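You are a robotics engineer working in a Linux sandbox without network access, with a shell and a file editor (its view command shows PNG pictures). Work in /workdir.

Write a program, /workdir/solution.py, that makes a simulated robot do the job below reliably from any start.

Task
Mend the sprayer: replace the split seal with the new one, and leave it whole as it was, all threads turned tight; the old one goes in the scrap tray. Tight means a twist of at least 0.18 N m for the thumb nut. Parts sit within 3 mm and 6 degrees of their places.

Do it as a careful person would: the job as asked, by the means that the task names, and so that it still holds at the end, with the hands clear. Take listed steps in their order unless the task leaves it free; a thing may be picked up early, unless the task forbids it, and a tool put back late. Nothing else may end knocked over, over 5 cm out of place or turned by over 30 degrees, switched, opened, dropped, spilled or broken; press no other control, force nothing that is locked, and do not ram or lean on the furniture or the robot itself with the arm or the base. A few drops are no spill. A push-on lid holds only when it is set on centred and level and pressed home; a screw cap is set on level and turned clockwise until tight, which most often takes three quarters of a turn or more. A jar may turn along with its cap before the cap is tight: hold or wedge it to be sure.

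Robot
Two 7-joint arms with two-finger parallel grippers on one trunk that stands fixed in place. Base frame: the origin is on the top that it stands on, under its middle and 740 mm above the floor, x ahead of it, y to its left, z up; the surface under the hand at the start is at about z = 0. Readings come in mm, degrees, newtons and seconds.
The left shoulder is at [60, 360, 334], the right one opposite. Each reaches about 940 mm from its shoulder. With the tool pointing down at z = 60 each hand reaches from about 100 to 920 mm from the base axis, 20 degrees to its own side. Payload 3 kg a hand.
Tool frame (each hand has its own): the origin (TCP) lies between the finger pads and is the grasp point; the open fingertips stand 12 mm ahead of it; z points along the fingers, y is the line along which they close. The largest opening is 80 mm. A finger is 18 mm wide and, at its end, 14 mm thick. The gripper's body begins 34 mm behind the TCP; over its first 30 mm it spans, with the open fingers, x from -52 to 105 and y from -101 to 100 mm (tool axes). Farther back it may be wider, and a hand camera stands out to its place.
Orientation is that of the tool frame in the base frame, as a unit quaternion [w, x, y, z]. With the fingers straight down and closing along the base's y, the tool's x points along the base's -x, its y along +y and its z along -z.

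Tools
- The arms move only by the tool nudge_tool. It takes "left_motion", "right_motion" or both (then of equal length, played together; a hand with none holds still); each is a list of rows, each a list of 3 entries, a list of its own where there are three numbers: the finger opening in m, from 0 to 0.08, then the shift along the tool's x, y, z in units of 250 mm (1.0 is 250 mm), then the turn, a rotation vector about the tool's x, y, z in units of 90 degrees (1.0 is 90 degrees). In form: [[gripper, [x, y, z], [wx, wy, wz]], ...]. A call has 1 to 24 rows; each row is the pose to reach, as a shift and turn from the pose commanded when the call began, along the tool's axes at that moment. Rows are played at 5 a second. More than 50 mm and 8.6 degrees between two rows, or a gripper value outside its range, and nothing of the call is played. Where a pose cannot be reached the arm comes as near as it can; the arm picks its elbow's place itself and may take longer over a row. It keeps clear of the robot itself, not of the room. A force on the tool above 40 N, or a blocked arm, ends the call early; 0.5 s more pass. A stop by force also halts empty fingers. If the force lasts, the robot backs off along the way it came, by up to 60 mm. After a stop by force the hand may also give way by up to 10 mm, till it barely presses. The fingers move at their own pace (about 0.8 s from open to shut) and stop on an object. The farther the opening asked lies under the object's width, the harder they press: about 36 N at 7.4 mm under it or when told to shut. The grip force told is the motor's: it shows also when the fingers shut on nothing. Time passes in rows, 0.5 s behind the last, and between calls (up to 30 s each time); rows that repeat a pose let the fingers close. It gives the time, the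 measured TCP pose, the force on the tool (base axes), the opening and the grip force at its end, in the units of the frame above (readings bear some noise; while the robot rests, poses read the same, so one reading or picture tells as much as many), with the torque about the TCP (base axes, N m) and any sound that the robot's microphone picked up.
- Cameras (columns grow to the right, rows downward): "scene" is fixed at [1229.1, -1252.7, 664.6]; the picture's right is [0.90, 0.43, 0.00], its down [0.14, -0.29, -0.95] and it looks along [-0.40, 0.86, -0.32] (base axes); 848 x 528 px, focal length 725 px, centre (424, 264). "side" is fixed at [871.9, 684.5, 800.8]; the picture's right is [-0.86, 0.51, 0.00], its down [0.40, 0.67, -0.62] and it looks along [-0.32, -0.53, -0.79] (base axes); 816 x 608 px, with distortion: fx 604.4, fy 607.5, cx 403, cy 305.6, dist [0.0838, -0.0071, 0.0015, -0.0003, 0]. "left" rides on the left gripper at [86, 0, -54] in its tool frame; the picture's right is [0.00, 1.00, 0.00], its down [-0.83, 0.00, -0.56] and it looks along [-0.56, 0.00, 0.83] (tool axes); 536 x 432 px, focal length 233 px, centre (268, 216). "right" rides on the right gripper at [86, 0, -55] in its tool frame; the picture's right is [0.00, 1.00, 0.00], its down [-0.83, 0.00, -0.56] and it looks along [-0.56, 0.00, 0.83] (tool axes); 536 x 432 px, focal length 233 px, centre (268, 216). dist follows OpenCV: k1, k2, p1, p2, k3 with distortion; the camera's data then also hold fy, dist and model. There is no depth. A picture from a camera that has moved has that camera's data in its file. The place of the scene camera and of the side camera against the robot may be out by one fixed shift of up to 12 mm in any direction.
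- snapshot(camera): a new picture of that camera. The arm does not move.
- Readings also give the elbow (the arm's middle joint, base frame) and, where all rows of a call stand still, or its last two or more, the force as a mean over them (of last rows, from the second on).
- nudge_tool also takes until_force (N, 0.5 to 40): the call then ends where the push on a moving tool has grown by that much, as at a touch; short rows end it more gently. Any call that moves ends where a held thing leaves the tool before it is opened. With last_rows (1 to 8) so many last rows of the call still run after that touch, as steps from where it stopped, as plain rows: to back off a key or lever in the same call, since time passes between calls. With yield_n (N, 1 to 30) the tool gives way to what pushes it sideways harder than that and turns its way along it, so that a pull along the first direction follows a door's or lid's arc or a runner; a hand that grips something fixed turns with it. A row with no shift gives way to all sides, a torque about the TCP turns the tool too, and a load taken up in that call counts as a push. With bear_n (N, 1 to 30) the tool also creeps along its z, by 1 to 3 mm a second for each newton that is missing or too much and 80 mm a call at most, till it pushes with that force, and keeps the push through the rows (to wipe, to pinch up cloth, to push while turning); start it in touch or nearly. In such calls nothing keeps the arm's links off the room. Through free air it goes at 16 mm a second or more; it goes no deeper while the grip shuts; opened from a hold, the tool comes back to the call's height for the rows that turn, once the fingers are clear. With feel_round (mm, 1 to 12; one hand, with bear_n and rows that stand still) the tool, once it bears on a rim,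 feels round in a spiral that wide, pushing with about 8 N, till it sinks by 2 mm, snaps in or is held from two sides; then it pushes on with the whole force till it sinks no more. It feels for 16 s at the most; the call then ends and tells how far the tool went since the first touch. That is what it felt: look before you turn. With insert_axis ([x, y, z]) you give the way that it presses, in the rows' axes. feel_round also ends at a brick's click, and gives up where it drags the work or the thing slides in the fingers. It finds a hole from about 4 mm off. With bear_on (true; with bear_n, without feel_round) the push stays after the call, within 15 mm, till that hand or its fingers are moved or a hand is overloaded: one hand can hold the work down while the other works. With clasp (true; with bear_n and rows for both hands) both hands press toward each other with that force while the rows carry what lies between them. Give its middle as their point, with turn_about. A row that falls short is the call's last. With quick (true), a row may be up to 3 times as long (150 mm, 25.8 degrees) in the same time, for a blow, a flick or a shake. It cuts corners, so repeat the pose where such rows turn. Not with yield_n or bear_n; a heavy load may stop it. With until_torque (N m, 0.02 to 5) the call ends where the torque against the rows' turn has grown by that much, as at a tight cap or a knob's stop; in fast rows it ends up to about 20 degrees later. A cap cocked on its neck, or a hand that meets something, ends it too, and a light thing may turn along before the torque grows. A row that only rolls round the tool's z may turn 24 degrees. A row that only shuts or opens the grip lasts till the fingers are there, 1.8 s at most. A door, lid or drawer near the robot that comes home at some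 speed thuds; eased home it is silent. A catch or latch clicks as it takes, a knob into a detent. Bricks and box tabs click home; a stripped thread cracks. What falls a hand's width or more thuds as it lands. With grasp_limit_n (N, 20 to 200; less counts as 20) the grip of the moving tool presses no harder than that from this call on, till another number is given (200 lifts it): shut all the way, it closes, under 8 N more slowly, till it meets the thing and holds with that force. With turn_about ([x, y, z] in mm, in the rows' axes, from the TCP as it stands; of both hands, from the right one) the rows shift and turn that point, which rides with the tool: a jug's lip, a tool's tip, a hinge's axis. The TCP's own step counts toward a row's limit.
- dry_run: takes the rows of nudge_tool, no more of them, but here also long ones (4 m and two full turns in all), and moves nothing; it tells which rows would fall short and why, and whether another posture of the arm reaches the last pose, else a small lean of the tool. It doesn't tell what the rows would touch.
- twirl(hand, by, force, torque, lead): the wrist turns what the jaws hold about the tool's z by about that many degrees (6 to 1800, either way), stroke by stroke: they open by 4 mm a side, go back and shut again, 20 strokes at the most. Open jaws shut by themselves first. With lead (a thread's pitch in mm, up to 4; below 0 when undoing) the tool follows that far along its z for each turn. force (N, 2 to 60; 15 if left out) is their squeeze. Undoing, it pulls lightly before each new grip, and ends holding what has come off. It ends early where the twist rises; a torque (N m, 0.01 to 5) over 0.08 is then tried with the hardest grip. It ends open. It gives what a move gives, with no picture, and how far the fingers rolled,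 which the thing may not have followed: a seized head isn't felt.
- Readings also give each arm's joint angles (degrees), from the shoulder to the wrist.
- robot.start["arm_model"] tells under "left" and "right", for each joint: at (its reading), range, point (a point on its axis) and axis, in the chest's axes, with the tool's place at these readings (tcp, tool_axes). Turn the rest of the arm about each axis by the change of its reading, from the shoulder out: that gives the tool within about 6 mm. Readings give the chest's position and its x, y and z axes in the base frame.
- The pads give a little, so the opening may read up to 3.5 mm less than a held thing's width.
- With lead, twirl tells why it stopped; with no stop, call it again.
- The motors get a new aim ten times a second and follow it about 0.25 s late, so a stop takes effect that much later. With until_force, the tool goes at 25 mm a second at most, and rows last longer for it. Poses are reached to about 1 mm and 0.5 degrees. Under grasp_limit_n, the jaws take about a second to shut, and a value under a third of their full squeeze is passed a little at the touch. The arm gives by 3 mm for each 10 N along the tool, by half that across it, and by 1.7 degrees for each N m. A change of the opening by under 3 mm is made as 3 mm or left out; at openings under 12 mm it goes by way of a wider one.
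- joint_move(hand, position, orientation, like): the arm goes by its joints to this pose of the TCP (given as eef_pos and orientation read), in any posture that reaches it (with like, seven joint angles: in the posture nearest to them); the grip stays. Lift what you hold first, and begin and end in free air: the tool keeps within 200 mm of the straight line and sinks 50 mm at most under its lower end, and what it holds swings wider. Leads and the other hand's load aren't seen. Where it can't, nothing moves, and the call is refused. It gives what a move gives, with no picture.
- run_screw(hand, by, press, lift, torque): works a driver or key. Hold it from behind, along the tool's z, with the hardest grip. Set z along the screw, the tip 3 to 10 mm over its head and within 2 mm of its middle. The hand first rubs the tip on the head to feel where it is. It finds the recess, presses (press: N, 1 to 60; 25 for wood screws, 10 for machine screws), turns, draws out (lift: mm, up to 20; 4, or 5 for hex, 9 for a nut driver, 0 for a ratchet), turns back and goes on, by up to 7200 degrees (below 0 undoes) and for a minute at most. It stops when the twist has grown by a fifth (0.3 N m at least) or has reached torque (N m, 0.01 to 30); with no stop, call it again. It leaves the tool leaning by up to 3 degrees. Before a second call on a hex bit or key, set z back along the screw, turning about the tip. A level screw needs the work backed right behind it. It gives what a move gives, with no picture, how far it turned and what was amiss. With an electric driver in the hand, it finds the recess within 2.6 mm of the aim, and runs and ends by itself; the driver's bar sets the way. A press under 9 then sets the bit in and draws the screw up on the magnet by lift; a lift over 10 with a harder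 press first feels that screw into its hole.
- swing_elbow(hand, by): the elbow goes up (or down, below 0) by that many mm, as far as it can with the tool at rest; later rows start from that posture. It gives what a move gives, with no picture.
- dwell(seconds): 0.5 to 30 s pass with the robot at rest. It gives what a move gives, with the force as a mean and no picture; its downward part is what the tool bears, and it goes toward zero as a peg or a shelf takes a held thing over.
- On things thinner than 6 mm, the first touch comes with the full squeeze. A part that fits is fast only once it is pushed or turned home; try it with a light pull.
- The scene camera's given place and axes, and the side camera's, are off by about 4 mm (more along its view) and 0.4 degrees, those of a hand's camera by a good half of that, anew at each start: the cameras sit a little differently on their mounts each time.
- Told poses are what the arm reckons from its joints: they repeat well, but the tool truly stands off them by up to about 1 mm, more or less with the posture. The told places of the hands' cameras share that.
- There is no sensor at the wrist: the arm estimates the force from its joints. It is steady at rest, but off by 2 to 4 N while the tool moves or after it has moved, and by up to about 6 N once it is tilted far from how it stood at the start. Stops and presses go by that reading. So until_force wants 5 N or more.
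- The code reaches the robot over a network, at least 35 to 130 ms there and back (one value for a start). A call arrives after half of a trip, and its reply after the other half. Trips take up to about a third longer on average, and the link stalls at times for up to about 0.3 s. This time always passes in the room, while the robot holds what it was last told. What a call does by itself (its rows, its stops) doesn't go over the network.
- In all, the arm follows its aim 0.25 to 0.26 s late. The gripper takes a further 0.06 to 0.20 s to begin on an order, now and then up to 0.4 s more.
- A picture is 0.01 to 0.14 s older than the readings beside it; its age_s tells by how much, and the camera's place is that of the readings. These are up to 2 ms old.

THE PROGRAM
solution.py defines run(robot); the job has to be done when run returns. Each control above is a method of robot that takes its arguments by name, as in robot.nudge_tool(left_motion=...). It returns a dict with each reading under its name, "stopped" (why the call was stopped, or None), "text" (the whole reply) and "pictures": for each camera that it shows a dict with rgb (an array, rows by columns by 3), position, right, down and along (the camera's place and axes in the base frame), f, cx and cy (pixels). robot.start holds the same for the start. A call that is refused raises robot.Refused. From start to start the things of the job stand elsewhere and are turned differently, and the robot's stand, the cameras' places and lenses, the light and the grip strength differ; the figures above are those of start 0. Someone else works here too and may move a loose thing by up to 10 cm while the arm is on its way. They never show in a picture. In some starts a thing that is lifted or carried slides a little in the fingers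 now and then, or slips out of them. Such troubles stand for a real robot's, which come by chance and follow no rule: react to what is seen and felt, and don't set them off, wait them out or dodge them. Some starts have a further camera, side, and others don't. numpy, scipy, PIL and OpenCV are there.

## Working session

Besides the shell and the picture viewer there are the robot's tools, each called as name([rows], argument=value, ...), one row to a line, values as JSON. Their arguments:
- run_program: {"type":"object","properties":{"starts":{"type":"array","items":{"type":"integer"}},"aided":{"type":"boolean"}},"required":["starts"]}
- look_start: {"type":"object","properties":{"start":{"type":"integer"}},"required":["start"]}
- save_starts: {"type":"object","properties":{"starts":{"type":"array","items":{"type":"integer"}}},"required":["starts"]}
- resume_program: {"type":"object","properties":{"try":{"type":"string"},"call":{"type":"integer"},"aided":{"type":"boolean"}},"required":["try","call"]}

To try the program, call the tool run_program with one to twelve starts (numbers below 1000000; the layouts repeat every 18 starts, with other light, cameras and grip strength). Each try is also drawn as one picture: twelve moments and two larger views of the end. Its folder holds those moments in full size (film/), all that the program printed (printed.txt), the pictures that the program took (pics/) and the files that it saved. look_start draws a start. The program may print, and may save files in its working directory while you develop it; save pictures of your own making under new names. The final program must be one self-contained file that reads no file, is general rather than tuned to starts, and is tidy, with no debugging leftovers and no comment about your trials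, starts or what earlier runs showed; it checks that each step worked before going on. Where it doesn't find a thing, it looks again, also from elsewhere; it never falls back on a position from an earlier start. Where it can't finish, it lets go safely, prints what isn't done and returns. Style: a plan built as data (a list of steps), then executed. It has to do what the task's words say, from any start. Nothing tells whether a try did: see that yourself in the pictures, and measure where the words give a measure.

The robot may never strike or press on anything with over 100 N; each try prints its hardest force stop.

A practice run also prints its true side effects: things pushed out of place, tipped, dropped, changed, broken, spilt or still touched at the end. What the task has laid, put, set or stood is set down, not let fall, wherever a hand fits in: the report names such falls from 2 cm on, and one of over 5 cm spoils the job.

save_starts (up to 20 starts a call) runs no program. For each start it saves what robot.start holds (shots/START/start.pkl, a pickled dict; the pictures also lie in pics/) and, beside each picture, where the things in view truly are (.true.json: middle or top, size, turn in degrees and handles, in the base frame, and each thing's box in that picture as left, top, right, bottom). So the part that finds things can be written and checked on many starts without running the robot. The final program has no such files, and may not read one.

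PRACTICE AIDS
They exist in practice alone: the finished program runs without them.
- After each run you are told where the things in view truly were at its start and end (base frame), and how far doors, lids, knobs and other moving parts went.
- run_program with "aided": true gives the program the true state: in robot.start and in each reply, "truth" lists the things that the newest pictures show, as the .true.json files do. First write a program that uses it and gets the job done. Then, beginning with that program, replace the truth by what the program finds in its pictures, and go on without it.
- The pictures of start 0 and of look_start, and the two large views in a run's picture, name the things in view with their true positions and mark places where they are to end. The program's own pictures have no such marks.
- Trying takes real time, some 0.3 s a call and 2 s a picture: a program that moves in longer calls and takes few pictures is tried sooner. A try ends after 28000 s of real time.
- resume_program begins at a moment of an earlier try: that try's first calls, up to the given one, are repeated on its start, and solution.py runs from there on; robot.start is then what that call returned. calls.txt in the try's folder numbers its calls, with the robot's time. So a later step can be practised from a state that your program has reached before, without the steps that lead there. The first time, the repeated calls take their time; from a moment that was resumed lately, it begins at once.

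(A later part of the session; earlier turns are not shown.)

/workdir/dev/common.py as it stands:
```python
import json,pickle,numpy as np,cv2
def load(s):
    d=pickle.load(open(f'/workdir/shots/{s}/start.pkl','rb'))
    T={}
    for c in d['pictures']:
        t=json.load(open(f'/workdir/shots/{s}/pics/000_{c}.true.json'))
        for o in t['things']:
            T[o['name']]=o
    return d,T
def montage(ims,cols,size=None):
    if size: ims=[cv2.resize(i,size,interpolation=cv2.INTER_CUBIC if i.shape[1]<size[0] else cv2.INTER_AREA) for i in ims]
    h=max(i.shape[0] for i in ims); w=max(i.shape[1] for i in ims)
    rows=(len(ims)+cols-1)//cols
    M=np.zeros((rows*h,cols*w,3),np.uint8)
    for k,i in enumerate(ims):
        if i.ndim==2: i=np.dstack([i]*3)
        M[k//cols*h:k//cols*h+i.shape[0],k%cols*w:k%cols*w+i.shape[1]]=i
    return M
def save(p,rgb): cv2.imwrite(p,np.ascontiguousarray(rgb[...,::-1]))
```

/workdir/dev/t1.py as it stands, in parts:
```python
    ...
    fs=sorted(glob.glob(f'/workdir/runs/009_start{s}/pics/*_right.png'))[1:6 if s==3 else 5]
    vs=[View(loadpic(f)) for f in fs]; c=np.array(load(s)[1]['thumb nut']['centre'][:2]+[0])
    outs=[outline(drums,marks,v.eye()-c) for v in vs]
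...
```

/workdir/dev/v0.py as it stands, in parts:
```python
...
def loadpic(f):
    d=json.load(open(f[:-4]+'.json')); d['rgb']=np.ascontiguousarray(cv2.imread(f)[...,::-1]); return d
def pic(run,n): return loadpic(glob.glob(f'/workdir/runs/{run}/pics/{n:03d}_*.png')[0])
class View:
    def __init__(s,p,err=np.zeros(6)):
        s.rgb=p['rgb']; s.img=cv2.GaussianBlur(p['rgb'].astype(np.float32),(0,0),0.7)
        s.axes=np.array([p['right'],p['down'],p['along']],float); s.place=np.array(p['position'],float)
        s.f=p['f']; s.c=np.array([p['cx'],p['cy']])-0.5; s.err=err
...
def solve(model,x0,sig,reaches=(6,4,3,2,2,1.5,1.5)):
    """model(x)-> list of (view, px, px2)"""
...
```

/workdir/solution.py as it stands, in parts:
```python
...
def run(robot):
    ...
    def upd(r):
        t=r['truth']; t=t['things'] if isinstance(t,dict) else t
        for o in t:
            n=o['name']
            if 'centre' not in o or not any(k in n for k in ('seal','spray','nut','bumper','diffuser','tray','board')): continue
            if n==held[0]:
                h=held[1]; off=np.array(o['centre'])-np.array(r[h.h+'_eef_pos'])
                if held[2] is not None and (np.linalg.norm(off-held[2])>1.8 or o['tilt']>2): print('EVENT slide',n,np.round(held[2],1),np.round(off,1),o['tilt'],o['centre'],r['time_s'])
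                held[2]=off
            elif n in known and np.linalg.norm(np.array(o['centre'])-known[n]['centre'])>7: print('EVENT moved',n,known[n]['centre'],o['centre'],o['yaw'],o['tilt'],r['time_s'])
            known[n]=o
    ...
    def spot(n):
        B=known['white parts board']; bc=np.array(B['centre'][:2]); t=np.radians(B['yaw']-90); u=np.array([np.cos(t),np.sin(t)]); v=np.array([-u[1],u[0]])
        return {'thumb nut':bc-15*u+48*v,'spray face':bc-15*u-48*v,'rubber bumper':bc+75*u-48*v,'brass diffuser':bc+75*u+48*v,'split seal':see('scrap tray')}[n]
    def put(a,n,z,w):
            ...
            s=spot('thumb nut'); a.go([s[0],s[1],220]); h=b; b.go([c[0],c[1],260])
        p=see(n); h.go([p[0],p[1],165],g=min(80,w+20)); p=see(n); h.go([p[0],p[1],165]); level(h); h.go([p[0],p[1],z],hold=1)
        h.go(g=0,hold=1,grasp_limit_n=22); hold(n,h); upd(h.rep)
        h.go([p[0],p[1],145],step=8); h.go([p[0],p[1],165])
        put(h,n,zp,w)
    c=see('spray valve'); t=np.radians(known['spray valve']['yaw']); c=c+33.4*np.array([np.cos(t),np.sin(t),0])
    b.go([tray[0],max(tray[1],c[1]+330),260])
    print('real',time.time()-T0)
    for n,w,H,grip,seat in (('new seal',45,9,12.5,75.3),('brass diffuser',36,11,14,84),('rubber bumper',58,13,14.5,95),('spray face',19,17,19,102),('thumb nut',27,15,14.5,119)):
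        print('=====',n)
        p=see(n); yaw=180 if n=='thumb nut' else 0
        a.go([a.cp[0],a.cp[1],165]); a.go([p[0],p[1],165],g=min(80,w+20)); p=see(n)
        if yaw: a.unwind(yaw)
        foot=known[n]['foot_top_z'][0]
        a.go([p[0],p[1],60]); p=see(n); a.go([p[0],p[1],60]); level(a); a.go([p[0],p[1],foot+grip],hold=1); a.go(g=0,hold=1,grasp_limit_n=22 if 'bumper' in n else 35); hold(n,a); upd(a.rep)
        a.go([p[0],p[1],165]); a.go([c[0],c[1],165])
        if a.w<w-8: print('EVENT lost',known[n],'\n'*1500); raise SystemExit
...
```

```bash
cd /workdir && cat > dev/part_a.py <<'E'
"""Mend the sprayer: take its head apart, swap the split seal for the new one, rebuild it.

Everything is found with the hand cameras. The parts are round, so each is a small model of
drums and circles whose outline is fitted to the edges in the pictures. Lengths are in mm,
angles in degrees, places in the base frame; a part's place is the middle of its foot.
"""
from dataclasses import dataclass, field

import cv2
import numpy as np
from scipy.ndimage import maximum_filter
from scipy.spatial.transform import Rotation

UP = np.array([0.0, 0.0, 1.0])


# ---------------------------------------------------------------- the things of the job

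@dataclass(frozen=True)
class Shape:
    """A round body: solid drums (radius, foot, top) and circles on it (radius, height)."""
    drums: tuple
    marks: tuple = ()

    def raised(self, by):
        return Shape(tuple((r, foot + by, top + by) for r, foot, top in self.drums),
                     tuple((r, z + by) for r, z in self.marks))

    def __add__(self, other):
        return Shape(self.drums + other.drums, self.marks + other.marks)


@dataclass(frozen=True)
class Part:
    name: str
    shape: Shape
    colour: str
    band: tuple          # radius and height of a circle on its top that shows the colour
    seat: float          # height of its foot when it is on the stem
    width: float = 0.0   # where the fingers take it
    grip: float = 14.0   # height of the TCP over its foot in a grasp
    give: float = 0.0    # how far it may squash in the fingers

    @property
    def radius(self):
        return self.shape.drums[0][0]

    @property
    def height(self):
        return self.shape.drums[-1][2]


SEAL = Shape(((22.5, 0, 9),), ((5.3, 9),))
SEAT = Part("valve", Shape(((17.6, 0, 0.3),)), "grey", (12, 0.3), 75.0)
OLD_SEAL = Part("split seal", SEAL, "dark", (15, 9), 75.0, 45, give=4)
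NEW_SEAL = Part("new seal", SEAL, "red", (15, 9), 75.0, 45, give=4)
DIFFUSER = Part("diffuser", Shape(((18, 0, 11),), ((5.4, 11),)), "brass", (12, 11), 84.0, 36)
BUMPER = Part("bumper", Shape(((29, 0, 13),), ((23.5, 13), (5.3, 7))), "blue", (26.3, 13), 95.0, 58,
              give=10)
FACE = Part("spray face", Shape(((21, 0, 6), (9.5, 6, 17.3)), ((5.3, 17.3),)), "grey", (19, 6), 102.0,
            19, grip=20)
NUT = Part("thumb nut", Shape(((13.1, 0, 14.7),)), "dark", (9, 14.7), 119.3, 26.5)

STEM_RADIUS, STEM_TIP, STEM_PITCH = 4.2, 125.3, 1.25
BOARD_SIZE, BOARD_TOP = (300, 200), 8.0
TRAY_SIZE, TRAY_RIM, TRAY_FLOOR = (166, 126), 28.0, 4.0


def stem_shape(parts):
    """The length of the stem that stands out of these parts."""
    foot = max(part.seat + (7 if part is BUMPER else part.height) for part in parts)
    return Shape(((STEM_RADIUS, foot, STEM_TIP - 1.6), (3.0, STEM_TIP - 1.6, STEM_TIP)))


def head_shape(parts):
    """The sprayer's head with these parts on it, standing on z = 0."""
    shape = Shape(()) if NUT in parts else stem_shape(parts)
    for part in parts:
        shape += Shape(part.shape.drums, part.shape.marks if part is parts[-1] else ()).raised(part.seat)
    return shape


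# ---------------------------------------------------------------- geometry

def turn(vector):
    return Rotation.from_rotvec(vector, degrees=True).as_matrix()


def turn_between(start, end):
    """The rotation vector, in the axes of start, that leads to end."""
    return Rotation.from_matrix(start.T @ end).as_rotvec(degrees=True)


def pointing_down(yaw=0.0, pitch=0.0):
    return turn([0, 0, yaw]) @ np.diag([-1.0, 1.0, -1.0]) @ turn([0, pitch, 0])


def yaw_of(axes):
    return np.degrees(np.arctan2(-axes[0, 1], axes[1, 1]))


def at_height(place, z):
    return np.array([place[0], place[1], z], float)


def apart(a, b):
    """Distance between two places as seen from above."""
    return float(np.hypot(a[0] - b[0], a[1] - b[1]))


def circle(radius, z, count):
    angle = np.linspace(0, 2 * np.pi, count, endpoint=False)
    return np.c_[radius * np.cos(angle), radius * np.sin(angle), np.full(count, z)]


def rectangle(size, z, spacing):
    """Points round a rectangle about the origin, and the direction of its side at each."""
    points, directions = [], []
    for along, across in ((0, 1), (1, 0)):
        steps = np.arange(-size[along] / 2 + spacing / 2, size[along] / 2, spacing)
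        for side in (-0.5, 0.5):
            line = np.tile(z * UP, (len(steps), 1))
            line[:, along], line[:, across] = steps, side * size[across]
            points.append(line)
            directions.append(np.tile(np.eye(3)[along], (len(steps), 1)))
    return np.vstack(points), np.vstack(directions)


def outline(shape, eye, around=Shape(())):
    """Points and directions of the shape's edges that show from eye, past itself and around."""
    points, directions = [], []
    for radius, z in [(r, z) for r, *ends in shape.drums for z in ends] + list(shape.marks):
        points.append(circle(radius, z, max(16, int(3 * radius))))
        directions.append(np.cross(UP, points[-1]) / radius)
    distance, bearing = np.hypot(eye[0], eye[1]), np.arctan2(eye[1], eye[0])
    for radius, foot, top in shape.drums:
        if distance > 2 * radius:
            heights = np.arange(foot + 1, top, 1.5)[:, None] * UP
            for angle in bearing + np.array([-1, 1]) * np.arccos(radius / distance):
                points.append(heights + radius * np.array([np.cos(angle), np.sin(angle), 0]))
                directions.append(np.tile(UP, (len(heights), 1)))
    points, directions = np.vstack(points), np.vstack(directions)
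    rays, flat, z = eye - points, points[:, :2], points[:, 2]
    nearest = -(flat * rays[:, :2]).sum(1) / (rays[:, :2] ** 2).sum(1)
    shown = np.ones(len(points), bool)
    for radius, foot, top in shape.drums + around.drums:
        enter, leave = np.maximum((foot - z) / rays[:, 2], 0), (top - z) / rays[:, 2]
        passing = np.linalg.norm(flat + np.clip(nearest, enter, leave)[:, None] * rays[:, :2], axis=1)
        in_recess = (np.linalg.norm(flat, axis=1) < radius - 0.1) & (z > foot + 0.1)
        shown &= (leave < 1e-4) | (passing > radius - 0.05) | in_recess
    return points[shown], directions[shown]


# ---------------------------------------------------------------- pictures

def edge_field(image, faint):
    """For each pixel the direction of its edge, as cosine and sine of twice the angle."""
    dx, dy = cv2.Sobel(image, -1, 1, 0) / 8, cv2.Sobel(image, -1, 0, 1) / 8
    xx, yy, xy = (cv2.GaussianBlur(p.sum(2), (0, 0), 0.6) for p in (dx * dx, dy * dy, dx * dy))
    return np.dstack([yy - xx, -2 * xy]) / (xx + yy + faint ** 2)[..., None]


def doubled(directions):
    x, y = directions[..., 0], directions[..., 1]
    return np.stack([x * x - y * y, 2 * x * y], -1) / (x * x + y * y + 1e-12)[..., None]


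def sample(image, pixels):
    """The image at pixels given as rows by columns by 2; zero outside of it."""
    return cv2.remap(image, pixels.astype(np.float32), None, cv2.INTER_LINEAR)


class View:
    """A picture; error is how its camera truly stands off its told place (shift and turn)."""

    def __init__(self, picture, error):
        self.image = cv2.GaussianBlur(np.asarray(picture["rgb"], np.float32), (0, 0), 0.7)
        self.edges = edge_field(self.image, 2.5)
        self.axes = np.array([picture["right"], picture["down"], picture["along"]], float)
        self.position = np.array(picture["position"], float)
        self.focal = picture["f"]
        self.centre = np.array([picture["cx"], picture["cy"]]) - 0.5
        self.error = error
        upper = self.image[:len(self.image) // 2].reshape(-1, 3)
        light = upper.sum(1)
        self.white = np.median(upper[light >= np.median(light)], axis=0)

    @property
    def eye(self):
        return self.position + self.error[:3] @ self.axes

    def project(self, points, change=np.zeros(6)):
        error = self.error + change
        seen = ((points - self.position) @ self.axes.T - error[:3]) @ turn(error[3:])
        return self.centre + self.focal * seen[..., :2] / np.maximum(seen[..., 2:], 1)

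    def agreement(self, points, directions):
        """How well the picture's edges run along lines of points (1 fully, 0 by chance)."""
        pixels = self.project(points)
        expected = doubled(self.project(points + 0.1 * directions) - pixels)
        return (sample(self.edges, pixels) * expected).sum(-1).mean(-1)

    def nearest_edges(self, pixels, normals, reach):
        """How far along each normal the best edge lies, and how strong it is."""
        steps = np.arange(-reach - 1, reach + 1.01, 0.5)
        profile = sample(self.image, pixels[:, None] + steps[:, None] * normals[:, None])
        slope = np.linalg.norm(profile[:, 2:] - profile[:, :-2], axis=2)
        left, middle, right, steps = slope[:, :-2], slope[:, 1:-1], slope[:, 2:], steps[2:-2]
        merit = ((middle > left) & (middle >= right)) * np.sqrt(middle) * np.exp(-0.5 * (steps / reach) ** 2)
        best = np.arange(len(pixels)), merit.argmax(1)
        bend = np.minimum(left - 2 * middle + right, -1e-6)[best]
        offsets = steps[best[1]] + 0.25 * np.clip((left - right)[best] / bend, -1, 1)
        return offsets, middle[best] * (merit[best] > 0)

    def colours_at(self, points):
        """The colours at lines of points, relative to the picture's white."""
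        return sample(self.image, self.project(points)) / self.white

    def from_above(self, centre, half, scale):
        """The plane through centre as seen from above: its points and its edge field."""
        steps = np.arange(-half, half + 1, scale)
        points = centre + np.dstack([*np.meshgrid(steps, steps), np.zeros((len(steps),) * 2)])
        pixels = self.project(points)
        shown = cv2.erode(sample(np.ones(self.image.shape[:2], np.uint8), pixels), np.ones((5, 5)))
        return points, edge_field(sample(self.image, pixels), 2.0) * shown[..., None]


def is_colour(name, colour):
    red, green, blue = np.moveaxis(colour + 0.01, -1, 0)
    plain = np.minimum(red, blue) > 0.55 * np.maximum(red, blue)
    return {"red": (green < 0.55 * red) & (blue > 0.6 * green),
            "orange": (green < 0.85 * red) & (blue < 0.8 * green),
            "brass": (green > 0.6 * red) & (blue < 0.68 * green),
            "blue": (red < 0.48 * blue) & (green < 0.75 * blue),
            "dark": plain & (green < 0.7),
            "grey": plain,
            "white": plain & (green > 0.7)}[name]


# ---------------------------------------------------------------- finding things in pictures

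@dataclass
class Sighting:
    place: np.ndarray
    axes: np.ndarray = field(default_factory=lambda: np.eye(3))
    quality: float = 0.0
    camera_change: np.ndarray = field(default_factory=lambda: np.zeros(6))

    def carry(self, points):
        """Points of the thing's own frame in the base frame."""
        return self.place + points @ self.axes.T

    @property
    def tilt(self):
        return np.degrees(np.arctan2(np.hypot(*self.axes[:2, 2]), self.axes[2, 2]))


def fit(views, shape, guess, spread, tilt=0.0, camera=(0.0, 0.0), around=Shape(())):
    """Lay the shape's outline on the edges in all views.

    spread (x, y, z), tilt and camera (shift, turn) say how far the guess may be out.
    """
    outlines = [outline(shape, np.linalg.solve(guess.axes, view.eye - guess.place), around) for view in views]

    def posed(x):
        return Sighting(guess.place + x[:3], turn([x[3], x[4], 0]) @ guess.axes, camera_change=x[5:])

    def pixels_at(x, step=0.0):
        pose = posed(x)
        return [view.project(pose.carry(points + step * directions), x[5:])
                for view, (points, directions) in zip(views, outlines)]

    def agreement(pose, shifts):
        return np.mean([view.agreement(pose.carry(points) + shifts[:, None], directions @ pose.axes.T)
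                        for view, (points, directions) in zip(views, outlines)], axis=0)

    sigma = np.r_[spread, tilt, tilt, [camera[0]] * 3, [camera[1]] * 3]
    free, x = np.flatnonzero(sigma), np.zeros(11)
    if not camera[0]:
        ranges = [np.linspace(-1.5 * s, 1.5 * s, 1 + 2 * min(6, round(1.5 * s))) for s in spread]
        shifts = np.stack(np.meshgrid(*ranges), -1).reshape(-1, 3)
        remoteness = ((shifts / np.maximum(spread, 0.1)) ** 2).sum(1)
        x[:3] = shifts[np.argmax(agreement(guess, shifts) - 0.01 * remoteness)]
    for reach in (7, 5, 4, 3, 2, 2, 1.5) if camera[0] or tilt else (3, 2, 2, 1.5):
        pixels, normals, found = pixels_at(x), [], []
        for view, here, ahead in zip(views, pixels, pixels_at(x, 0.1)):
            along = (ahead - here) / (np.linalg.norm(ahead - here, axis=1, keepdims=True) + 1e-9)
            normals.append(along[:, ::-1] * [1, -1])
            found.append(view.nearest_edges(here, normals[-1], reach))
        pixels, normals, (offsets, strengths) = np.vstack(pixels), np.vstack(normals), np.hstack(found)
        slopes = np.array([((np.vstack(pixels_at(x + 0.01 * np.eye(11)[k])) - pixels) * normals).sum(1) / 0.01
                           for k in free]).T
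        step = np.zeros(len(free))
        for _ in range(4):
            misses = (offsets - slopes @ step) / (0.3 * reach)
            weights = strengths ** 2 / (strengths ** 2 + 80) / (1 + misses ** 2) ** 2
            step = np.linalg.solve(slopes.T @ (weights[:, None] * slopes) + np.diag(sigma[free] ** -2.0),
                                   slopes.T @ (weights * offsets) - x[free] / sigma[free] ** 2)
        x[free] += step
    result = posed(x)
    result.quality = float(agreement(result, np.zeros((1, 3)))[0])
    return result


def shows_colour(view, part, sighting):
    colours = view.colours_at(sighting.carry(circle(*part.band, 32))[None])
    return is_colour(part.colour, colours).mean() > 0.45


def peaks(score, count):
    rows, columns = np.nonzero((score == maximum_filter(score, 9)) & (score > 0.1))
    best = np.argsort(-score[rows, columns])[:count]
    return list(zip(rows[best], columns[best]))


def correlate(edges, points, directions, scale):
    """Agreement of a top view's edges with a flat outline, for every place of its middle."""
    cells = np.rint(points[:, :2] / scale).astype(int)
    half = np.abs(cells).max()
    kernel = np.zeros((2 * half + 1, 2 * half + 1, 2), np.float32)
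    np.add.at(kernel, (cells[:, 1] + half, cells[:, 0] + half), doubled(directions) / len(points))
    return sum(cv2.filter2D(edges[..., k], -1, kernel[..., k], borderType=cv2.BORDER_CONSTANT) for k in (0, 1))


def round_candidates(view, part, near, reach):
    """Places at about the height of near where the part's rim and colour show, best first."""
    radius, _, top = part.shape.drums[0]
    points, edges = view.from_above(near + top * UP, reach + radius, 1.0)
    rim = circle(radius, 0, 120)
    score = correlate(edges, rim, np.cross(UP, rim), 1.0)
    found = [Sighting(points[peak] - top * UP) for peak in peaks(score, 40)]
    return [s for s in found if apart(s.place, near) < reach and shows_colour(view, part, s)][:5]


def find_rectangle(view, size, colour, near, reach):
    """The best rectangle of this size and colour at the height of near, or None."""
    points, edges = view.from_above(near, reach + max(size) / 2, 2.0)
    edges = cv2.GaussianBlur(edges, (0, 0), 1.0)
    sides, directions = rectangle(size, 0, 2.0)
    inside = rectangle(np.multiply(size, 0.75), 0, 15.0)[0]
    found = []
    for yaw in np.arange(-90, 90, 2.0):
        axes = turn([0, 0, yaw])
        score = correlate(edges, sides @ axes.T, directions @ axes.T, 2.0)
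        found += [Sighting(points[peak], axes, score[peak]) for peak in peaks(score, 3)]
    found = [s for s in found if apart(s.place, near) < reach
             and is_colour(colour, view.colours_at(s.carry(inside)[None])).mean() > 0.6]
    return max(found, key=lambda s: s.quality, default=None)
E
cat > dev/t4.py <<'E'
import sys,time; sys.path.insert(0,'/workdir/dev')
from part_a import *; from common import *
np.set_printoptions(suppress=True,linewidth=200,precision=1)
for s in range(18):
    d,T=load(s); t=time.time(); out=[]
    v=View(d['pictures']['right'],np.zeros(6)); near=v.eye+[130,0,0]
    full=[SEAT,OLD_SEAL,DIFFUSER,BUMPER,FACE,NUT]
    c=[fit([v],head_shape(full),Sighting(at_height(k.place,0)),(2,2,0)) for k in round_candidates(v,BUMPER,at_height(near,95),330)]
    out.append('head '+' '.join(f"{k.quality:.2f}/{apart(k.place,T['thumb nut']['centre']):.0f}" for k in c))
    c=[fit([v],SEAL,k,(2,2,0)) for k in round_candidates(v,NEW_SEAL,at_height(near,16),330)]
    out.append('seal '+' '.join(f"{k.quality:.2f}/{apart(k.place,T['new seal']['centre']):.0f}" for k in c))
    b=find_rectangle(v,BOARD_SIZE,'white',at_height(T['new seal']['centre'],8),200)
    B=T['white parts board']
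    out.append('board '+(f"{b.quality:.2f}/{apart(b.place,B['centre']):.0f}/{yaw_of(b.axes)+90-B['yaw']:.0f}" if b else '-'))
    v=View(d['pictures']['left'],np.zeros(6)); B=T['scrap tray']
    b=find_rectangle(v,TRAY_SIZE,'orange',at_height(v.eye+[130,0,0],28),260)
    out.append('tray '+(f"{b.quality:.2f}/{apart(b.place,B['centre']):.0f}" if b else '-'))
    print(s,' | '.join(out),f'{time.time()-t:.1f}s')
E
python dev/t4.py
```

```text
0 head 0.83/2 | seal 0.96/3 | board 0.95/3/0 | tray 0.89/3 13.0s
1 head 0.83/3 | seal 0.60/5 | board 0.69/4/0 | tray 0.91/3 13.0s
2 head 0.52/1 | seal  | board 0.57/1/1 | tray 0.88/5 14.6s
3 head 0.82/2 | seal 0.96/2 | board 0.72/2/-1 | tray - 13.3s
4 head  | seal  | board 0.40/84/3 | tray 0.88/4 13.5s
5 head 0.79/1 | seal 0.98/3 | board 0.71/4/1 | tray 0.90/5 13.9s
6 head 0.84/2 | seal  | board 0.64/5/0 | tray 0.90/3 12.9s
7 head  | seal  | board 0.55/1/0 | tray 0.89/6 13.0s
8 head 0.80/1 | seal 0.96/0 | board 0.85/3/1 | tray 0.89/2 13.2s
9 head  | seal  | board 0.44/27/-2 | tray 0.89/3 10.9s
10 head 0.83/2 | seal 0.63/2 | board 0.67/74/0 | tray 0.91/4 10.0s
11 head  | seal  | board 0.43/95/-4 | tray 0.89/3 10.2s
12 head 0.67/2 | seal  | board 0.43/76/0 | tray 0.88/1 10.8s
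13 head 0.82/3 | seal  | board 0.64/3/-1 | tray 0.88/4 11.3s
14 head 0.82/3 | seal 0.97/2 | board 0.70/2/1 | tray 0.88/11 10.7s
15 head 0.81/3 | seal 0.95/3 | board 0.95/4/-1 | tray 0.88/4 10.9s
16 head 0.80/2 | seal 0.64/1 | board 0.68/2/0 | tray 0.90/2 10.2s
17 head 0.82/3 | seal 0.96/3 | board 0.89/4/-1 | tray 0.89/9 10.3s
```

```bash
cd /workdir && cat > dev/t5.py <<'E'
import sys,time,glob; sys.path.insert(0,'/workdir/dev')
from part_a import *; from common import *; from v0 import pic,loadpic
np.set_printoptions(suppress=True,linewidth=200,precision=2)
full=[SEAT,OLD_SEAL,DIFFUSER,BUMPER,FACE,NUT]; new=[SEAT,NEW_SEAL,DIFFUSER,BUMPER,FACE,NUT]
def draw(v,shape,s,S=3,half=80,around=Shape(())):
    P,_=outline(shape,np.linalg.solve(s.axes,v.eye-s.place),around); px=v.project(s.carry(P),s.camera_change)
    c=px.mean(0).astype(int); M=np.float32([[S,0,S*(half-c[0])],[0,S,S*(half-c[1])]])
    im=cv2.warpAffine(np.clip(255*(v.image/255)**.8,0,255).astype(np.uint8),M,(2*half*S,2*half*S),flags=cv2.INTER_CUBIC)
    for p in px:
        q=S*(p+half-c); cv2.circle(im,(int(round(q[0])),int(round(q[1]))),1,(0,255,0),-1)
    return im
if __name__=='__main__':
  for s in (2,4,5,3):
    fs=sorted(glob.glob(f'/workdir/runs/009_start{s}/pics/*_right.png'))[1:6 if s==3 else 5]
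    vs=[View(loadpic(f),np.zeros(6)) for f in fs]; c=np.array(load(s)[1]['thumb nut']['centre'][:2]+[0]); t=time.time()
    k=fit(vs,head_shape(full),Sighting(c+[1.5,-1.5,0]),(5,5,0),camera=(3,.3))
    print(s,c,k.place,k.camera_change,k.quality,time.time()-t)
  err=k.camera_change; c=k.place
  V=lambda n:View(pic('009_start3',n),err)
  for ns,parts in (([26,35],full[:5]),([42,51],full[:4]),([58,67],full[:3]),([74],full[:2]),([115,118],full[:1]),([126],new[:2]),([139,142],new[:2]),([150,163],new[:3]),([163],new[:3]),([173,186],new[:4]),([197,210],new[:5]),([223],new)):
    vs=[V(n) for n in ns]; k=fit(vs,head_shape(parts),Sighting(c+[1,1,0]),(3,3,0))
    k2=fit(vs,stem_shape(parts),k,(.5,.5,0)) if NUT not in parts else k
    top=parts[-1]; k3=fit(vs,top.shape,Sighting(k.place+top.seat*UP),(1,1,3),around=stem_shape(parts) if NUT not in parts else Shape(()))
    print(ns,top.name,k.place[:2],f'{k.quality:.2f}','stem',k2.place[:2],f'{k2.quality:.2f}','part',k3.place-top.seat*UP,f'{k3.quality:.2f}',shows_colour(vs[0],top,k3))
  d,_=load(3); p=d['pictures']['right']; Rt=Rotation.from_quat(np.roll(d['right_orientation'],-1)).as_matrix()
  Rm=np.array([p['right'],p['down'],p['along']])@Rt; tm=Rt.T@(np.array(p['position'])-d['right_eef_pos'])
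  ims=[]
  for ns,part,g,w in (([26,28],NUT,8,26),([42,44],FACE,18.5,19),([58,60],BUMPER,8,57.4),([74,76],DIFFUSER,13.5,36),([110],NEW_SEAL,11,45),([112,115,118],NEW_SEAL,11,42.2),([133,135,139,142],DIFFUSER,13,36),([157],BUMPER,13,58),([159,163,166],BUMPER,13,49.9),([181,183,186,189],FACE,19,19),([204,206,210],NUT,13,26)):
    for n in ns:
        v=V(n); R=v.axes.T@Rm; tcp=v.position-R@tm
        ax=np.diag([1,min(1,(w+.7)/part.width) if part.give else 1,1])
        k=fit([v],part.shape,Sighting(tcp-g*UP,ax),(2.5,1,2.5)); k2=fit([v],part.shape,k,(1,1,1),tilt=3)
        print(n,part.name,k.place-tcp,f'{k.quality:.2f}',shows_colour(v,part,k),'| tilt',k2.place-tcp,f'{k2.tilt:.1f} {k2.quality:.2f}')
        if n==ns[-1] or n in (133,204): ims.append(draw(v,part.shape,k))
  save('/workdir/out/m.png',montage(ims[:12],4))
E
python dev/t5.py
```

```text
2 [514.  -6.   0.] [513.69  -5.82   0.  ] [-0.04  0.3   0.77  0.29  0.06 -0.16] 0.8083451942516191 0.054850101470947266
4 [542.  87.   0.] [541.5   86.34   0.  ] [-1.35  2.27 -1.45  0.08  0.06 -0.07] 0.6732694292426606 0.050696372985839844
5 [557. 145.   0.] [557.06 145.5    0.  ] [ 0.17  0.57 -1.71  0.16 -0.02 -0.03] 0.78943339456415 0.04945707321166992
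3 [ 534. -104.    0.] [ 533.44 -104.14    0.  ] [-0.19 -1.69 -1.83  0.09 -0.01 -0.08] 0.6266005416071689 0.060866355895996094
[26, 35] spray face [ 533.7  -103.85] 0.84 stem [ 533.74 -103.81] 0.65 part [ 533.66 -103.9    -0.  ] 0.82 True
[42, 51] bumper [ 533.59 -103.76] 0.80 stem [ 533.8  -103.64] 0.62 part [ 533.42 -103.76    0.64] 0.83 True
[58, 67] diffuser [ 533.71 -104.01] 0.77 stem [ 533.76 -103.98] 0.66 part [ 533.75 -104.12   -0.19] 0.80 True
[74] split seal [ 534.02 -103.72] 0.63 stem [ 534.01 -103.52] 0.61 part [ 534.4  -103.82   -0.73] 0.77 True
[115, 118] valve [ 533.79 -103.61] 0.63 stem [ 533.79 -103.56] 0.55 part [ 533.77 -103.69   -0.01] 0.70 True
[126] new seal [ 534.32 -104.05] 0.73 stem [ 534.26 -103.92] 0.74 part [ 534.49 -104.15   -0.36] 0.81 True
[139, 142] new seal [ 534.19 -104.06] 0.62 stem [ 534.14 -103.89] 0.57 part [ 533.89 -104.31    0.31] 0.82 True
[150, 163] diffuser [ 533.54 -103.41] 0.82 stem [ 533.72 -103.81] 0.73 part [ 533.57 -103.32    0.01] 0.83 True
[163] diffuser [ 533.44 -103.44] 0.85 stem [ 533.66 -103.81] 0.74 part [ 533.63 -103.3    -0.76] 0.89 True
[173, 186] bumper [ 533.38 -104.46] 0.87 stem [ 533.75 -103.9 ] 0.81 part [ 533.12 -104.58    0.41] 0.90 True
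[197, 210] spray face [ 533.26 -104.22] 0.83 stem [ 533.46 -103.86] 0.65 part [ 533.2  -104.25    0.2 ] 0.82 True
[223] thumb nut [ 532.67 -104.12] 0.83 stem [ 532.67 -104.12] 0.83 part [ 532.8  -103.65   -0.59] 0.73 True
26 thumb nut [ 0.67  0.35 -9.16] 0.44 True | tilt [ 0.83  0.48 -9.27] 0.3 0.44
28 thumb nut [ 1.01  0.5  -9.42] 0.47 True | tilt [ 1.08  0.6  -9.44] 0.3 0.46
42 spray face [  1.08   0.56 -19.45] 0.69 True | tilt [  1.04   0.54 -19.77] 1.3 0.68
44 spray face [  1.48   0.57 -19.78] 0.69 True | tilt [  1.27   0.48 -19.9 ] 1.2 0.69
58 bumper [-0.01  0.62 -7.75] 0.78 True | tilt [ 0.01  0.69 -7.8 ] 0.6 0.76
60 bumper [ 0.26  0.35 -7.97] 0.75 True | tilt [ 0.16  0.42 -7.92] 0.5 0.74
74 diffuser [  0.86   0.45 -15.59] 0.74 True | tilt [  0.65   0.45 -15.47] 0.7 0.75
76 diffuser [  0.88   0.42 -15.61] 0.77 True | tilt [  0.74   0.47 -15.49] 0.6 0.78
110 new seal [  1.76   0.99 -10.58] 0.84 True | tilt [  1.37   1.05 -10.24] 0.6 0.83
112 new seal [  1.61   0.13 -10.12] 0.71 True | tilt [  1.68   0.35 -10.07] 1.2 0.73
115 new seal [  1.88   0.44 -10.07] 0.73 True | tilt [ 1.8   0.44 -9.98] 0.7 0.72
118 new seal [ 1.8   0.51 -9.98] 0.70 True | tilt [ 1.77  0.48 -9.96] 1.1 0.71
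133 diffuser [  0.99   0.33 -14.  ] 0.81 True | tilt [  0.66   0.41 -13.74] 0.9 0.82
135 diffuser [  1.21   0.41 -14.16] 0.81 True | tilt [  1.15   0.42 -14.07] 0.6 0.82
139 diffuser [  1.28   0.48 -14.08] 0.74 True | tilt [  1.11   0.48 -14.  ] 0.4 0.75
142 diffuser [  1.24   0.44 -14.09] 0.74 True | tilt [  1.07   0.45 -13.98] 0.4 0.74
157 bumper [  0.29  -1.08 -12.67] 0.73 True | tilt [  0.31  -1.11 -12.71] 0.3 0.73
159 bumper [  0.21   0.48 -13.18] 0.73 True | tilt [ -0.21   0.59 -12.8 ] 0.7 0.73
163 bumper [  0.19   0.62 -13.02] 0.72 True | tilt [  0.47   0.68 -13.25] 0.5 0.73
166 bumper [  0.05   0.49 -12.89] 0.70 True | tilt [  0.4    0.59 -13.2 ] 0.6 0.71
181 spray face [  1.95   0.16 -19.31] 0.76 True | tilt [  1.78   0.13 -19.26] 0.9 0.76
183 spray face [  2.9    0.55 -19.84] 0.65 True | tilt [  2.9    0.41 -20.  ] 0.7 0.65
186 spray face [  2.22   0.52 -19.39] 0.66 True | tilt [  1.98   0.41 -19.44] 0.9 0.66
189 spray face [  1.41   0.38 -18.83] 0.67 True | tilt [  1.04   0.45 -18.9 ] 1.3 0.66
204 thumb nut [  1.06   0.77 -14.55] 0.77 True | tilt [  1.13   0.81 -14.57] 0.6 0.78
206 thumb nut [ -0.01  -0.51 -13.61] 0.49 True | tilt [  0.03  -0.35 -13.61] 1.7 0.50
210 thumb nut [  1.15   0.43 -14.29] 0.46 True | tilt [  1.2    0.47 -14.29] 0.6 0.45
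```

View /workdir/out/m.png

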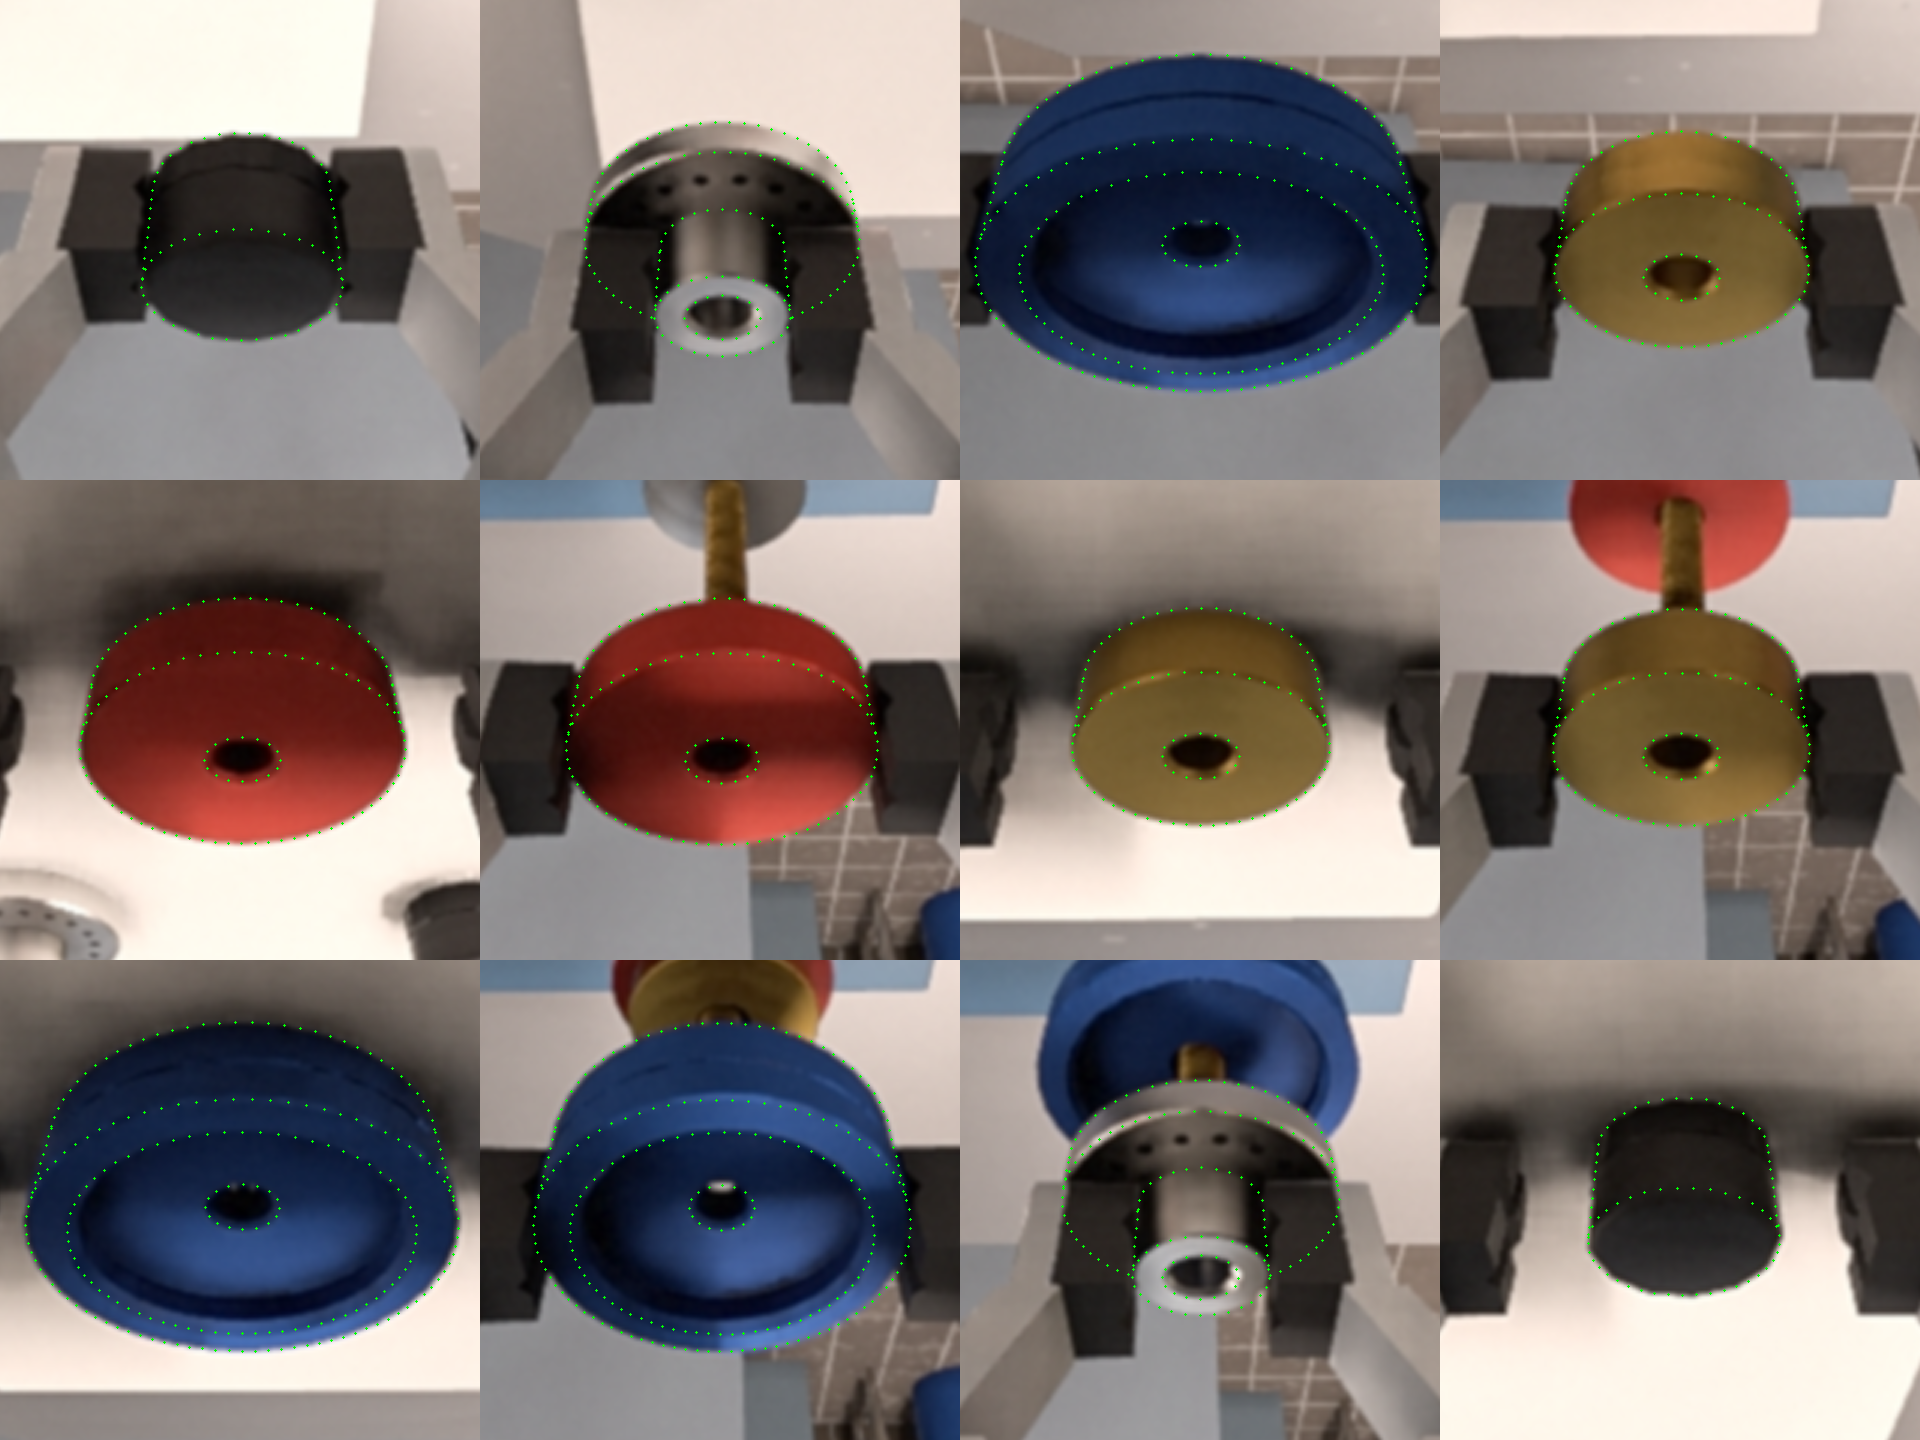

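```bash
cd /workdir && python - <<'E'
import sys; sys.path.insert(0,'dev')
from common import *
d,T=load(0)
for h in('left','right'):
    m=d['arm_model'][h]
    print(h,[k for k in m]) if isinstance(m,dict) else None
    js=m['joints'] if 'joints' in m else m
    for j in js: print('  ',j)
print([k for k in d])
from v0 import pic
from part_a import *
ims=[]
for s in (0,5,9):
  d,T=load(s)
  for c in('side','scene'):
    t=json.load(open(f'shots/{s}/pics/000_{c}.true.json'))
    b=[o['box'] for o in t['things'] if o['name']=='spray valve' and 'box' in o]
    if b:
        b=b[0]; cx,cy=(b[0]+b[2])//2,(b[1]+b[3])//2-8; im=d['pictures'][c]['rgb'][max(0,cy-70):cy+70,max(0,cx-80):cx+80]; ims.append(cv2.resize(im,(560,490),interpolation=cv2.INTER_CUBIC))
save('out/m.png',montage(ims,3))
E
```

```text
left ['at', 'range', 'point', 'axis', 'slides', 'tcp', 'tool_axes']
   at
   range
   point
   axis
   slides
   tcp
   tool_axes
right ['at', 'range', 'point', 'axis', 'slides', 'tcp', 'tool_axes']
   at
   range
   point
   axis
   slides
   tcp
   tool_axes
['stopped', 'text', 'time_s', 'left_eef_pos', 'left_orientation', 'left_wrist_force', 'left_moment', 'left_gripper_width', 'left_gripper_force', 'left_joint angles', 'left_elbow', 'right_eef_pos', 'right_orientation', 'right_wrist_force', 'right_moment', 'right_gripper_width', 'right_gripper_force', 'right_joint angles', 'right_elbow', 'chest position', 'chest axes', 'pictures', 'arm_model']
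```

View /workdir/out/m.png

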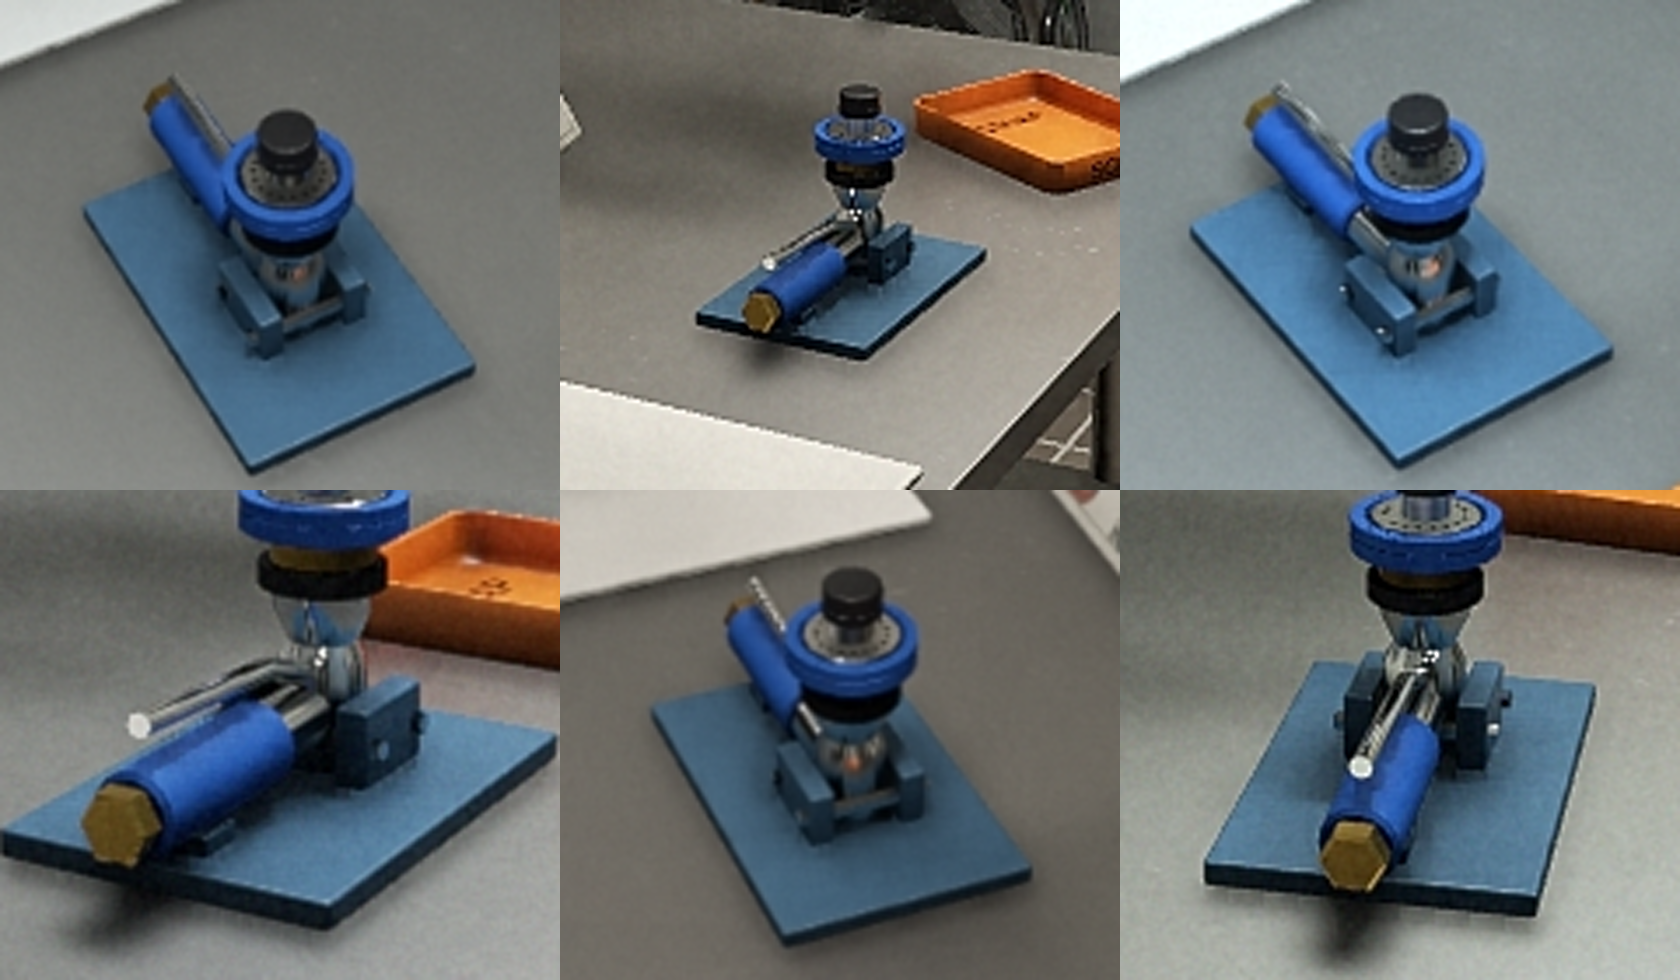

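```bash
cd /workdir && python - <<'E'
import sys; sys.path.insert(0,'dev')
from common import *
from part_a import *
from v0 import pic
np.set_printoptions(suppress=True,linewidth=200,precision=2)
d,T=load(0)
for h in('left','right'):
    m=d['arm_model'][h]; print(h,m['range'],m['axis'][6],m['at'][6])
err=np.array([-0.19,-1.69,-1.83,0.09,-0.01,-0.08]); ims=[]
for n,z in ((4,8),(7,8),(12,8),(7,47),(14,47),(9,47)):
    v=View(pic('009_start3',n),err); st=np.arange(-150,150,.6); P=np.dstack([*np.meshgrid(st,st),np.zeros((len(st),)*2)])+[533.5,-104,z]
    im=np.clip(sample(v.image,v.project(P)),0,255).astype(np.uint8)
    for k in range(-150,150,25):
        q=int((k+150)/.6); im[q,::4]=255 if k else (255,0,0); im[::4,q]=255 if k else (255,0,0)
    ims.append(im)
save('out/m.png',montage(ims,3))
E
```

```text
left [[-164.0, 164.0], [-99.0, 99.0], [-164.0, 164.0], [6.0, 174.0], [-164.0, 164.0], [-33.0, 179.0], [-209.0, 119.0]] [0.0002, -0.0001, 1.0] -14.09
right [[-164.0, 164.0], [-99.0, 99.0], [-164.0, 164.0], [6.0, 174.0], [-164.0, 164.0], [-33.0, 179.0], [-209.0, 119.0]] [-0.0005, -0.0001, -1.0] 30.66
```

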